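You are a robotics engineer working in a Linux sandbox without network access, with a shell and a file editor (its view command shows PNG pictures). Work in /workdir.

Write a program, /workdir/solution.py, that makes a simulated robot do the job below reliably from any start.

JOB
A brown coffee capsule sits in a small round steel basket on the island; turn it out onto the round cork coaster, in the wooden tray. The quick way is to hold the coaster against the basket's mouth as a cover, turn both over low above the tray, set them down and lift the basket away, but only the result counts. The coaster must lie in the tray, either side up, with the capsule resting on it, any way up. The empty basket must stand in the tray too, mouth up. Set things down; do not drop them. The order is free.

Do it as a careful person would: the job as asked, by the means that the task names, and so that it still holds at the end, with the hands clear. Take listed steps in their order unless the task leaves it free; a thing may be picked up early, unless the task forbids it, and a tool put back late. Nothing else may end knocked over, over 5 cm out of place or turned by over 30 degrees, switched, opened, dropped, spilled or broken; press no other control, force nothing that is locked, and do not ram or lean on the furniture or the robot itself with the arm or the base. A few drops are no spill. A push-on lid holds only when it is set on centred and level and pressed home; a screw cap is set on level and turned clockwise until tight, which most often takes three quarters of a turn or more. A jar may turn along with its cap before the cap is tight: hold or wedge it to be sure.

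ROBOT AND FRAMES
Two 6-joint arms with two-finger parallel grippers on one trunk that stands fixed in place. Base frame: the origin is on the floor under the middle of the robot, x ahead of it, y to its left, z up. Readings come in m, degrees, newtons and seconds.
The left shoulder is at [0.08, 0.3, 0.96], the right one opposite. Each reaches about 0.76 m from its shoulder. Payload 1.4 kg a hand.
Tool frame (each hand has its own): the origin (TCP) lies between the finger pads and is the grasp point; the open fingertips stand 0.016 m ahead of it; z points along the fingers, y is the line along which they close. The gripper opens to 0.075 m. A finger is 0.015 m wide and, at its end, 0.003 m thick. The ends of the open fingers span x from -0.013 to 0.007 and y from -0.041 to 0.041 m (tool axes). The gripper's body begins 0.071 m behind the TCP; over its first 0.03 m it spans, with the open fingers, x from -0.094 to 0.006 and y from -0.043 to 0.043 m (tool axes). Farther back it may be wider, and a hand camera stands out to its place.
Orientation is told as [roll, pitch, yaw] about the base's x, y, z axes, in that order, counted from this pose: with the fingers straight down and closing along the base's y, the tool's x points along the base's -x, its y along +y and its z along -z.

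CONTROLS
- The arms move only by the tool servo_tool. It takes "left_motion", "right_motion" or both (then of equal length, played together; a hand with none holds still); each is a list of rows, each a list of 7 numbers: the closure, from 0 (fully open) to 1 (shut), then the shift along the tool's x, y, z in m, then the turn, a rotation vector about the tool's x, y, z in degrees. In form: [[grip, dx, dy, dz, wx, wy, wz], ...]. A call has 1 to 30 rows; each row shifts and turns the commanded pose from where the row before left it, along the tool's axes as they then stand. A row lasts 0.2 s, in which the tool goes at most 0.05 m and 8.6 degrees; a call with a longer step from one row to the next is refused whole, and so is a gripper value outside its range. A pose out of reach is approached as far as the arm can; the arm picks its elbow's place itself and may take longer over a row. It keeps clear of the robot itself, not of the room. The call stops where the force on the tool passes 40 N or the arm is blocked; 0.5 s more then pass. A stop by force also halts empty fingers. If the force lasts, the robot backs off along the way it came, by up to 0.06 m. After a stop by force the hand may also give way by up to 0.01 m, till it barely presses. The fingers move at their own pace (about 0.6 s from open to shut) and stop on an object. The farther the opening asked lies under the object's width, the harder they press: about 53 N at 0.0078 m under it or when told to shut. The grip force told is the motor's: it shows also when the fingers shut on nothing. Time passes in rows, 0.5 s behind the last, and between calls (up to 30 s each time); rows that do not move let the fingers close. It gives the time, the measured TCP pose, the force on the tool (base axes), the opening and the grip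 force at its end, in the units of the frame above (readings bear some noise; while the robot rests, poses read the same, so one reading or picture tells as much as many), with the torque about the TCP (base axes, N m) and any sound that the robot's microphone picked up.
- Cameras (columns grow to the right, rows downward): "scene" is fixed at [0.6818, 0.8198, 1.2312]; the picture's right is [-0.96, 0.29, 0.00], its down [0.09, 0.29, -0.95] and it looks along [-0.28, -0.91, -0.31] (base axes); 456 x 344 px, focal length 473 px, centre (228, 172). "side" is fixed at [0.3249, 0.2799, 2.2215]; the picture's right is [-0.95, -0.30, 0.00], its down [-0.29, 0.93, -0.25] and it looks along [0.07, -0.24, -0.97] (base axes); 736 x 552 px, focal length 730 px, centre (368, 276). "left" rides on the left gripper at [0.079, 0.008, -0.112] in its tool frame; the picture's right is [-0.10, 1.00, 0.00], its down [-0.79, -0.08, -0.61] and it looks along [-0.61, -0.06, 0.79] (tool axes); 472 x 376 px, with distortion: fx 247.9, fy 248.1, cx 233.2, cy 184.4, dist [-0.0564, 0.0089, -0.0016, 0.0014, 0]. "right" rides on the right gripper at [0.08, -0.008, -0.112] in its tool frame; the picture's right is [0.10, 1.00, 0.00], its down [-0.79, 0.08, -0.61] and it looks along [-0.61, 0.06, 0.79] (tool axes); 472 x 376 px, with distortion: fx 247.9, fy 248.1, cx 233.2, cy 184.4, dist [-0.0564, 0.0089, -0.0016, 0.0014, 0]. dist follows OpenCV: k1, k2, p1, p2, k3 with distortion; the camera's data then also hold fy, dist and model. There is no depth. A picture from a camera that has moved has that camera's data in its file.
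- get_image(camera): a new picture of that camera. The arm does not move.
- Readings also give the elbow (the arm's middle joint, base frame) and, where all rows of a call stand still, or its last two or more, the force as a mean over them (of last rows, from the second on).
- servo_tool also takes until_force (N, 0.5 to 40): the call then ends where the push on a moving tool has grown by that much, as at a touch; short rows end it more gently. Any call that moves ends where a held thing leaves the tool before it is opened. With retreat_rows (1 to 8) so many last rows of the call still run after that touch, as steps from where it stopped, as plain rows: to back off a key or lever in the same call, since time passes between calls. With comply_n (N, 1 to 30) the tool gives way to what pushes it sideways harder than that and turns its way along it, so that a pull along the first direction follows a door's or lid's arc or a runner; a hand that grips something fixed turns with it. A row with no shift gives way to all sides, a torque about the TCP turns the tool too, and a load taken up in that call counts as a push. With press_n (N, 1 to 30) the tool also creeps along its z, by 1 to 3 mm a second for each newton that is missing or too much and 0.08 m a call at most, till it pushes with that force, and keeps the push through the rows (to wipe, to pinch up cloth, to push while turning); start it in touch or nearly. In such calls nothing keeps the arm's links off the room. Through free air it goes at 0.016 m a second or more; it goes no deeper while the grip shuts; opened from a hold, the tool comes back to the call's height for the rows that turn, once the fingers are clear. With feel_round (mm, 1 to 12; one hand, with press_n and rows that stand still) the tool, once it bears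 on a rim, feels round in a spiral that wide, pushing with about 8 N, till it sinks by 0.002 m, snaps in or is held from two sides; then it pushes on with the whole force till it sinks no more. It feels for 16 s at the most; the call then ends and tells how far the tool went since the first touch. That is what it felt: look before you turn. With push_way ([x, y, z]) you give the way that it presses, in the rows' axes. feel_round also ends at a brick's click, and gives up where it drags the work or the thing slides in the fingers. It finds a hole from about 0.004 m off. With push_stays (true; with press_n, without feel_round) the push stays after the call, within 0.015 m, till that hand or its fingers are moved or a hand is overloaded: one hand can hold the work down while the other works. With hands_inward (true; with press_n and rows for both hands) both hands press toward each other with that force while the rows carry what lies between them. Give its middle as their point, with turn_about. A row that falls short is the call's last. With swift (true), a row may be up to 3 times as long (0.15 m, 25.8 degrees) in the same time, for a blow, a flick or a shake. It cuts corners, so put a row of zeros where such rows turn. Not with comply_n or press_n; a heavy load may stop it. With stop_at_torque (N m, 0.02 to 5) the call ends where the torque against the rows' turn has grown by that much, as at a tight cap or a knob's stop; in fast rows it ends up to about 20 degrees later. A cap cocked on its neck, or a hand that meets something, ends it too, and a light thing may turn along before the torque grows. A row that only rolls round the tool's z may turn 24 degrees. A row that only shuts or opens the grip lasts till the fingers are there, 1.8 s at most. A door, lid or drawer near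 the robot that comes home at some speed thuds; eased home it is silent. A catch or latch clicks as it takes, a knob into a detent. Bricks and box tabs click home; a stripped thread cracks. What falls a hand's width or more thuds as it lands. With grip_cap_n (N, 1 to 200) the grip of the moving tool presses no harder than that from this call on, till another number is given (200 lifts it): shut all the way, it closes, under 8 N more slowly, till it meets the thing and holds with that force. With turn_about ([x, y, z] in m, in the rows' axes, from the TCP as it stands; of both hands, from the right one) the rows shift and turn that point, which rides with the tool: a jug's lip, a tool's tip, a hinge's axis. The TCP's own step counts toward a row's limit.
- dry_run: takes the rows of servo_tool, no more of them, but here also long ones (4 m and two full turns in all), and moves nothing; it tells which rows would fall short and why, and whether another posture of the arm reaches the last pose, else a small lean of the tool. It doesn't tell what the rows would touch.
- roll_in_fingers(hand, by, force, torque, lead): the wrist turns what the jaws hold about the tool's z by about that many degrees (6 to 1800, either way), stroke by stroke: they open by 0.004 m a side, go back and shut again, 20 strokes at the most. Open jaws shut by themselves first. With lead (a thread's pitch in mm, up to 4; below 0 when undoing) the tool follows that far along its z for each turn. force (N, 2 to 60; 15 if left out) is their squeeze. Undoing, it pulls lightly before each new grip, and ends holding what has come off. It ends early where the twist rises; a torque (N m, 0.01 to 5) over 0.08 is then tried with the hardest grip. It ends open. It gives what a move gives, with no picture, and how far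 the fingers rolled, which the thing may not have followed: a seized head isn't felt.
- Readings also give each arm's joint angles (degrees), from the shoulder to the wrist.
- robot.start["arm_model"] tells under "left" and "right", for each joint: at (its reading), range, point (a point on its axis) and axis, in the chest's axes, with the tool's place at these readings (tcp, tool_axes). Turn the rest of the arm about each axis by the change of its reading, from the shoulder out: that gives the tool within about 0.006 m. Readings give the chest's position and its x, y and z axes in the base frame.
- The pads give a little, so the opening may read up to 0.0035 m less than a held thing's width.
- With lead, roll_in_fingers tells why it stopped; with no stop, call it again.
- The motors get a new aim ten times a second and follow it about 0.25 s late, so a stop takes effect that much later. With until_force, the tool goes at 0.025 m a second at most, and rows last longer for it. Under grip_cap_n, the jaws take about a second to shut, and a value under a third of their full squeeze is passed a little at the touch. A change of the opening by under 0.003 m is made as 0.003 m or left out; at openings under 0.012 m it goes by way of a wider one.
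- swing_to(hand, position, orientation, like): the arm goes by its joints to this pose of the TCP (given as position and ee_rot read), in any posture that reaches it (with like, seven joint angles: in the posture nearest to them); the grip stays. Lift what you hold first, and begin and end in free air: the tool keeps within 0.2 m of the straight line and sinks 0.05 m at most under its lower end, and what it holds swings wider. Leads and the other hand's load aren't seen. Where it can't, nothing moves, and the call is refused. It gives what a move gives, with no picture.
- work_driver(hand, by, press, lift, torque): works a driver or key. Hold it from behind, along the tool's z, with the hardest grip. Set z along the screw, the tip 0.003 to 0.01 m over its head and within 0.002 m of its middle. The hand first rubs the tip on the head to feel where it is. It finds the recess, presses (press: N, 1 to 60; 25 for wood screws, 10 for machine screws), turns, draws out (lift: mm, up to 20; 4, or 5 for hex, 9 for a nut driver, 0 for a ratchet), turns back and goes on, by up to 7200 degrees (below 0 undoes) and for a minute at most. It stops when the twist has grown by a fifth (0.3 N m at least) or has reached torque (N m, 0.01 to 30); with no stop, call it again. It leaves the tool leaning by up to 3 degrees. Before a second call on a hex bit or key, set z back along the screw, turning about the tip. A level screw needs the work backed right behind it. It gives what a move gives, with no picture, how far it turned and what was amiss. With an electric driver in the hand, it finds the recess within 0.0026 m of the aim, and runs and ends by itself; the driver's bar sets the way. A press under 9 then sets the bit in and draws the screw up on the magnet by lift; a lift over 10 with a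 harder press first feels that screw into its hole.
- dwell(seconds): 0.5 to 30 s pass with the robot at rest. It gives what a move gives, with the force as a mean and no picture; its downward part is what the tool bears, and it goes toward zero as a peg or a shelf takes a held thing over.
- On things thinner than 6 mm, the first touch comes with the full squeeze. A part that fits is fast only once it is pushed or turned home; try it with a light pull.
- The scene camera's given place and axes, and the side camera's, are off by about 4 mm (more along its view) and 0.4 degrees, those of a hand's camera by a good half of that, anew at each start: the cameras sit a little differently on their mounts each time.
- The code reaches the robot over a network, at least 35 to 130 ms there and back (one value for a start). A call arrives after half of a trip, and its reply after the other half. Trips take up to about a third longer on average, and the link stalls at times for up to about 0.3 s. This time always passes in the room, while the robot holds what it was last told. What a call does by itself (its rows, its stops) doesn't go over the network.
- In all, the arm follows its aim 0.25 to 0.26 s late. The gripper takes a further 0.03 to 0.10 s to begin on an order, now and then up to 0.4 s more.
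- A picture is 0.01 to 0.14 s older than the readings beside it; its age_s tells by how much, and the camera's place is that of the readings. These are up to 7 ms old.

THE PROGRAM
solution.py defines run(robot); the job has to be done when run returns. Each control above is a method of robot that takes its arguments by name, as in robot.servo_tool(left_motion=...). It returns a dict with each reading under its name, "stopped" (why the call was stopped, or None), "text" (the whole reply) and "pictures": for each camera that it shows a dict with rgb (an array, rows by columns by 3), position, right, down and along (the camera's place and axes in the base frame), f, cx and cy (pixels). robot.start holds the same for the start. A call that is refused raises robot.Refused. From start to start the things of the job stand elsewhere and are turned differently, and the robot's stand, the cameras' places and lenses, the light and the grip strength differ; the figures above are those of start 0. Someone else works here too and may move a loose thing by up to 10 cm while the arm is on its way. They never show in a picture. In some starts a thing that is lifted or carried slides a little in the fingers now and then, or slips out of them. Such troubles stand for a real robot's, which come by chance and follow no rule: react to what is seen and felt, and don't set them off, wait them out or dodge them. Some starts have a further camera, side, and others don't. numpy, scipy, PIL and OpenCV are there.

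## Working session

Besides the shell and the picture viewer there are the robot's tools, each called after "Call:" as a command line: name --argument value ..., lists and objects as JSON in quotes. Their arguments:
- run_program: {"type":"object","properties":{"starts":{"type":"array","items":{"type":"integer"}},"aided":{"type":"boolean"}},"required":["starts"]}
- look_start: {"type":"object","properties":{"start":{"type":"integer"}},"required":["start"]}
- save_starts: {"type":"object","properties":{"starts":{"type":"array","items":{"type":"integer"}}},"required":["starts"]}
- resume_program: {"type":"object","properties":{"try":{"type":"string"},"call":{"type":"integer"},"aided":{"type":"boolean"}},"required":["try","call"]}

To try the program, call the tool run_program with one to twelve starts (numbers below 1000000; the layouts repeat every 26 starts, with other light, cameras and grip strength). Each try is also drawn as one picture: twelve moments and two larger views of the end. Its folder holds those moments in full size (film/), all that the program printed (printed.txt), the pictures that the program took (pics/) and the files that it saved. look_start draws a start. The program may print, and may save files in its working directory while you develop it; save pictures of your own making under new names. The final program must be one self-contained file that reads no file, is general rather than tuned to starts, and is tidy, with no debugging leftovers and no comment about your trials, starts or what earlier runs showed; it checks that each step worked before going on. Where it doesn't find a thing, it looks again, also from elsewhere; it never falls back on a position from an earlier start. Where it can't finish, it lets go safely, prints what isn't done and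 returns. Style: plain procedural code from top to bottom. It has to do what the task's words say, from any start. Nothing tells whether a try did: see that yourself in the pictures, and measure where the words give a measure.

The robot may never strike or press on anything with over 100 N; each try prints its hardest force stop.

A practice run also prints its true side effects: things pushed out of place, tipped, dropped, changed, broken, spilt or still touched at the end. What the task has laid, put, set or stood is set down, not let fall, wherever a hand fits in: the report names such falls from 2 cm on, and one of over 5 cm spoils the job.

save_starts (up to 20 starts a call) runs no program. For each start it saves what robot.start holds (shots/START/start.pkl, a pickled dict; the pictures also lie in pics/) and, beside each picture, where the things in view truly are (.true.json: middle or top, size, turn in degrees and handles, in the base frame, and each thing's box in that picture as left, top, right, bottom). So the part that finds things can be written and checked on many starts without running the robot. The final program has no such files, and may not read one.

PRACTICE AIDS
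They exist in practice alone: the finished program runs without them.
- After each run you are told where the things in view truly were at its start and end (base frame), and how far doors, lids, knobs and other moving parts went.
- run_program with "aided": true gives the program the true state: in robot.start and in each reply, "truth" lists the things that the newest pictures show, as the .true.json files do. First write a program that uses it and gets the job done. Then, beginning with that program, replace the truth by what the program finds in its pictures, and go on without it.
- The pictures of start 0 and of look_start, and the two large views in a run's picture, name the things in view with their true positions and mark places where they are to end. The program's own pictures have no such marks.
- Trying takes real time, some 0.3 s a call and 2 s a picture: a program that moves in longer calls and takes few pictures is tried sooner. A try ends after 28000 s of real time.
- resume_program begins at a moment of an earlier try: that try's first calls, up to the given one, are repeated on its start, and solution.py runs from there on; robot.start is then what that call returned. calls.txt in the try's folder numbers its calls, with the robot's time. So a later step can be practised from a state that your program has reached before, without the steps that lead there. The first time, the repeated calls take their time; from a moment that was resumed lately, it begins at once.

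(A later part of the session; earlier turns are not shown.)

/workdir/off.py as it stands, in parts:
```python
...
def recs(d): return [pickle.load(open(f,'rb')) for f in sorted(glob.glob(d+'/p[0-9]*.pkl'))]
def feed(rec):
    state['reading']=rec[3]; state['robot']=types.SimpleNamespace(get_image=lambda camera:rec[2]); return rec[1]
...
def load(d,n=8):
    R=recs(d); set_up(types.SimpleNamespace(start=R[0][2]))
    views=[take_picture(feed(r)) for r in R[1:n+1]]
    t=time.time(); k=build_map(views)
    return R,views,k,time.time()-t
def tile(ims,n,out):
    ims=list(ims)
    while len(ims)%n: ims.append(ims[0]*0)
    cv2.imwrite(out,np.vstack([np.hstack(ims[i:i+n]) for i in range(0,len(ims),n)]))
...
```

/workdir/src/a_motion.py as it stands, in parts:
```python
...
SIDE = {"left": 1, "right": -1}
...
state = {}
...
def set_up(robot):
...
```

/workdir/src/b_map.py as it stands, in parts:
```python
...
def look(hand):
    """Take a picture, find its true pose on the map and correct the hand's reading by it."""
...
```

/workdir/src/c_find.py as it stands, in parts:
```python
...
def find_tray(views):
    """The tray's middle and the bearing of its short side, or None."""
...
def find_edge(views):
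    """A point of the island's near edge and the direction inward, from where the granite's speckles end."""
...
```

View /workdir/v/t.png

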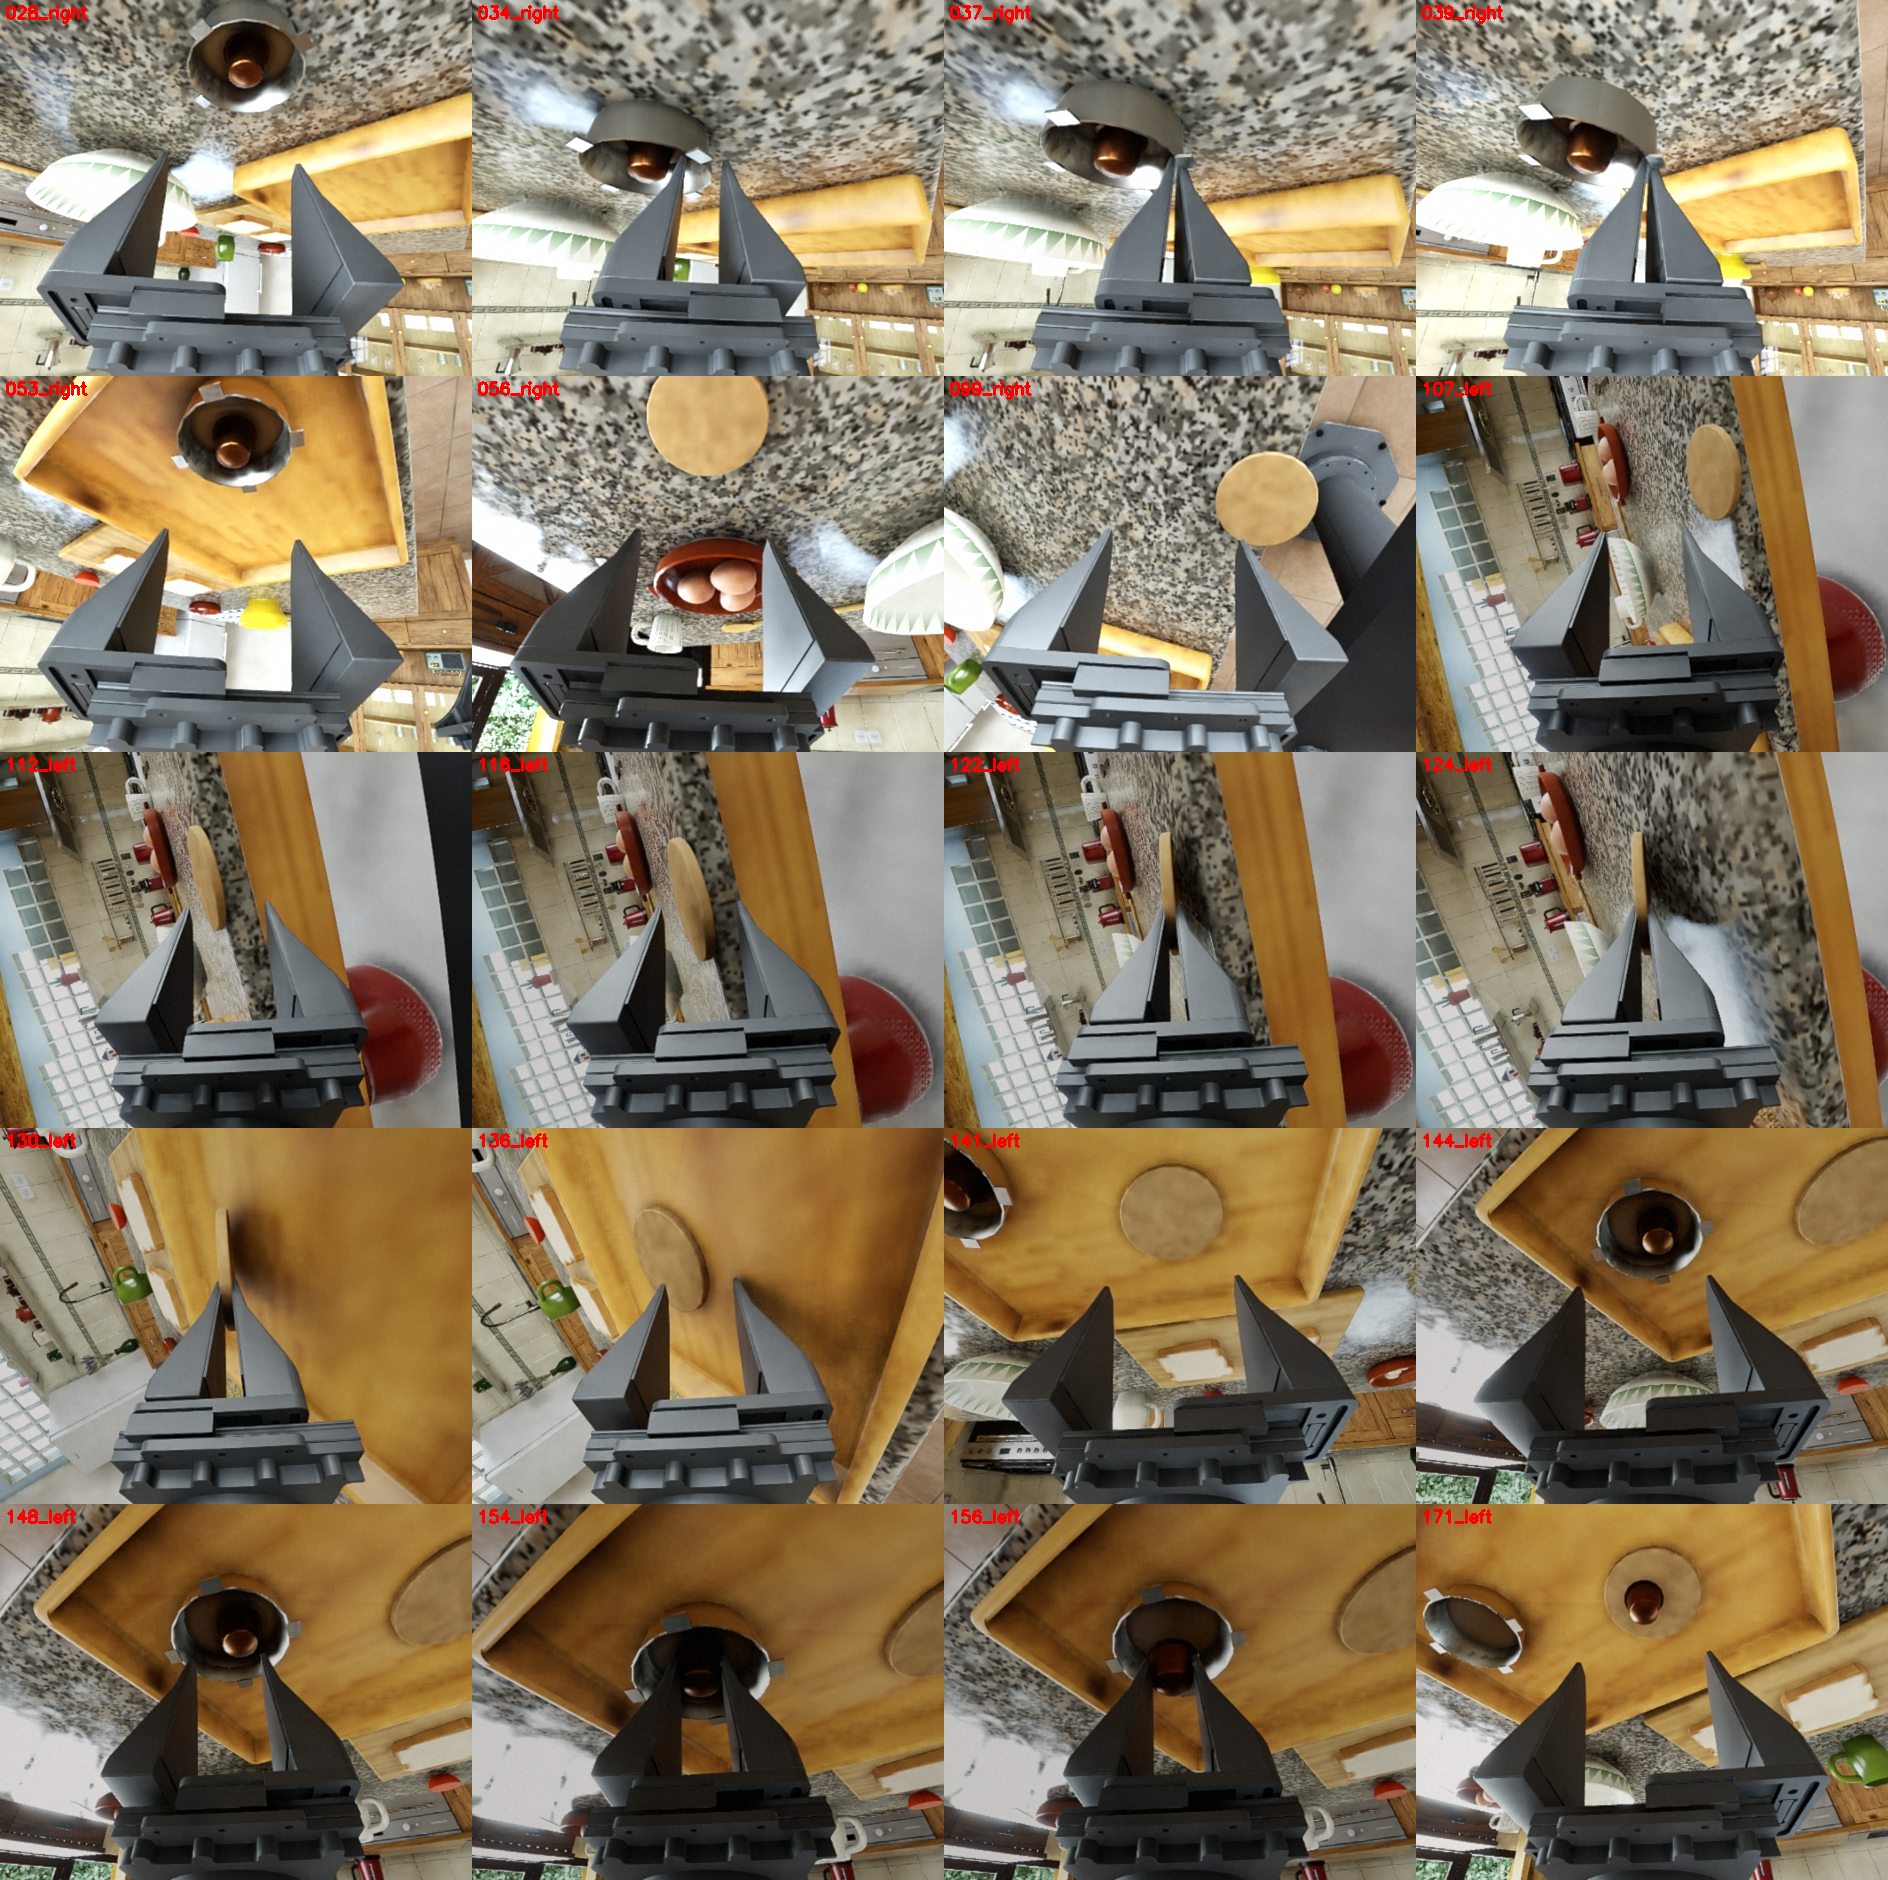

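```bash
cd /workdir && grep -n matched runs/010_start13/printed.txt; cat >> off.py <<'E'
def cached(d):
    """map of a run, cached; returns records"""
    R=recs(d); f=d+'/map.pkl'
    if not os.path.exists(f):
        _,views,k,t=load(d); e=find_edge(views[6:]); tr=find_tray(views)
        pickle.dump({'map':views,'offsets':state['offsets'],'granite':state['granite'],'edge':e,'tray':tr},open(f,'wb'))
    set_up(types.SimpleNamespace(start=R[0][2])); state.update(pickle.load(open(f,'rb'))); return R
E
cat > t8.py <<'E'
exec(open('off.py').read())
R=cached('runs/010_start13'); ims=[]
for i,r in enumerate(R):
    if r[1] in SIDE and r[2]['pictures'][r[1]] and i in (9,16,21,30,31,36): 
        v=look(feed(r)); print(i,v['matched'])
        g=lambda a,lo,hi:cv2.applyColorMap(np.clip((a-lo)/(hi-lo)*255,0,255).astype(np.uint8),cv2.COLORMAP_TURBO)[:250]
        ims+=[v['rgb'][:250,:,::-1],g(v['yellow'],0,1.2),g(v['red'],0,1.2),g(v['light'],2.5,5.6)]
print(len(R)); tile(ims,4,'v/t.png')
E
python3 t8.py
```

```text
8:matched 558 [ 0.0021 -0.0022 -0.0003 -0.0032  0.0007 -0.0028]
37:matched 492 [ 0.0019  0.0028  0.0006  0.0045 -0.0018  0.0008]
61:matched 724 [ 0.0027 -0.0039 -0.001  -0.0019  0.0004 -0.0023] cam [ 0.3502 -0.3036  1.0931]
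68:matched 636 [ 0.0014  0.0015 -0.0005 -0.0001 -0.0038  0.0043]
92:matched 695 [ 0.0028 -0.0041 -0.0006 -0.0011  0.0006 -0.0027] cam [ 0.351  -0.302   1.0919]
103:matched 0 [0. 0. 0. 0. 0. 0.]
138:matched 45 [-0.0019  0.0013 -0.0005  0.0003  0.0019  0.0031]
141:matched 402 [-0.0012  0.0027 -0.0019  0.0056 -0.0017  0.0019]
9 558
16 0
21 0
31 0
36 0
41
```

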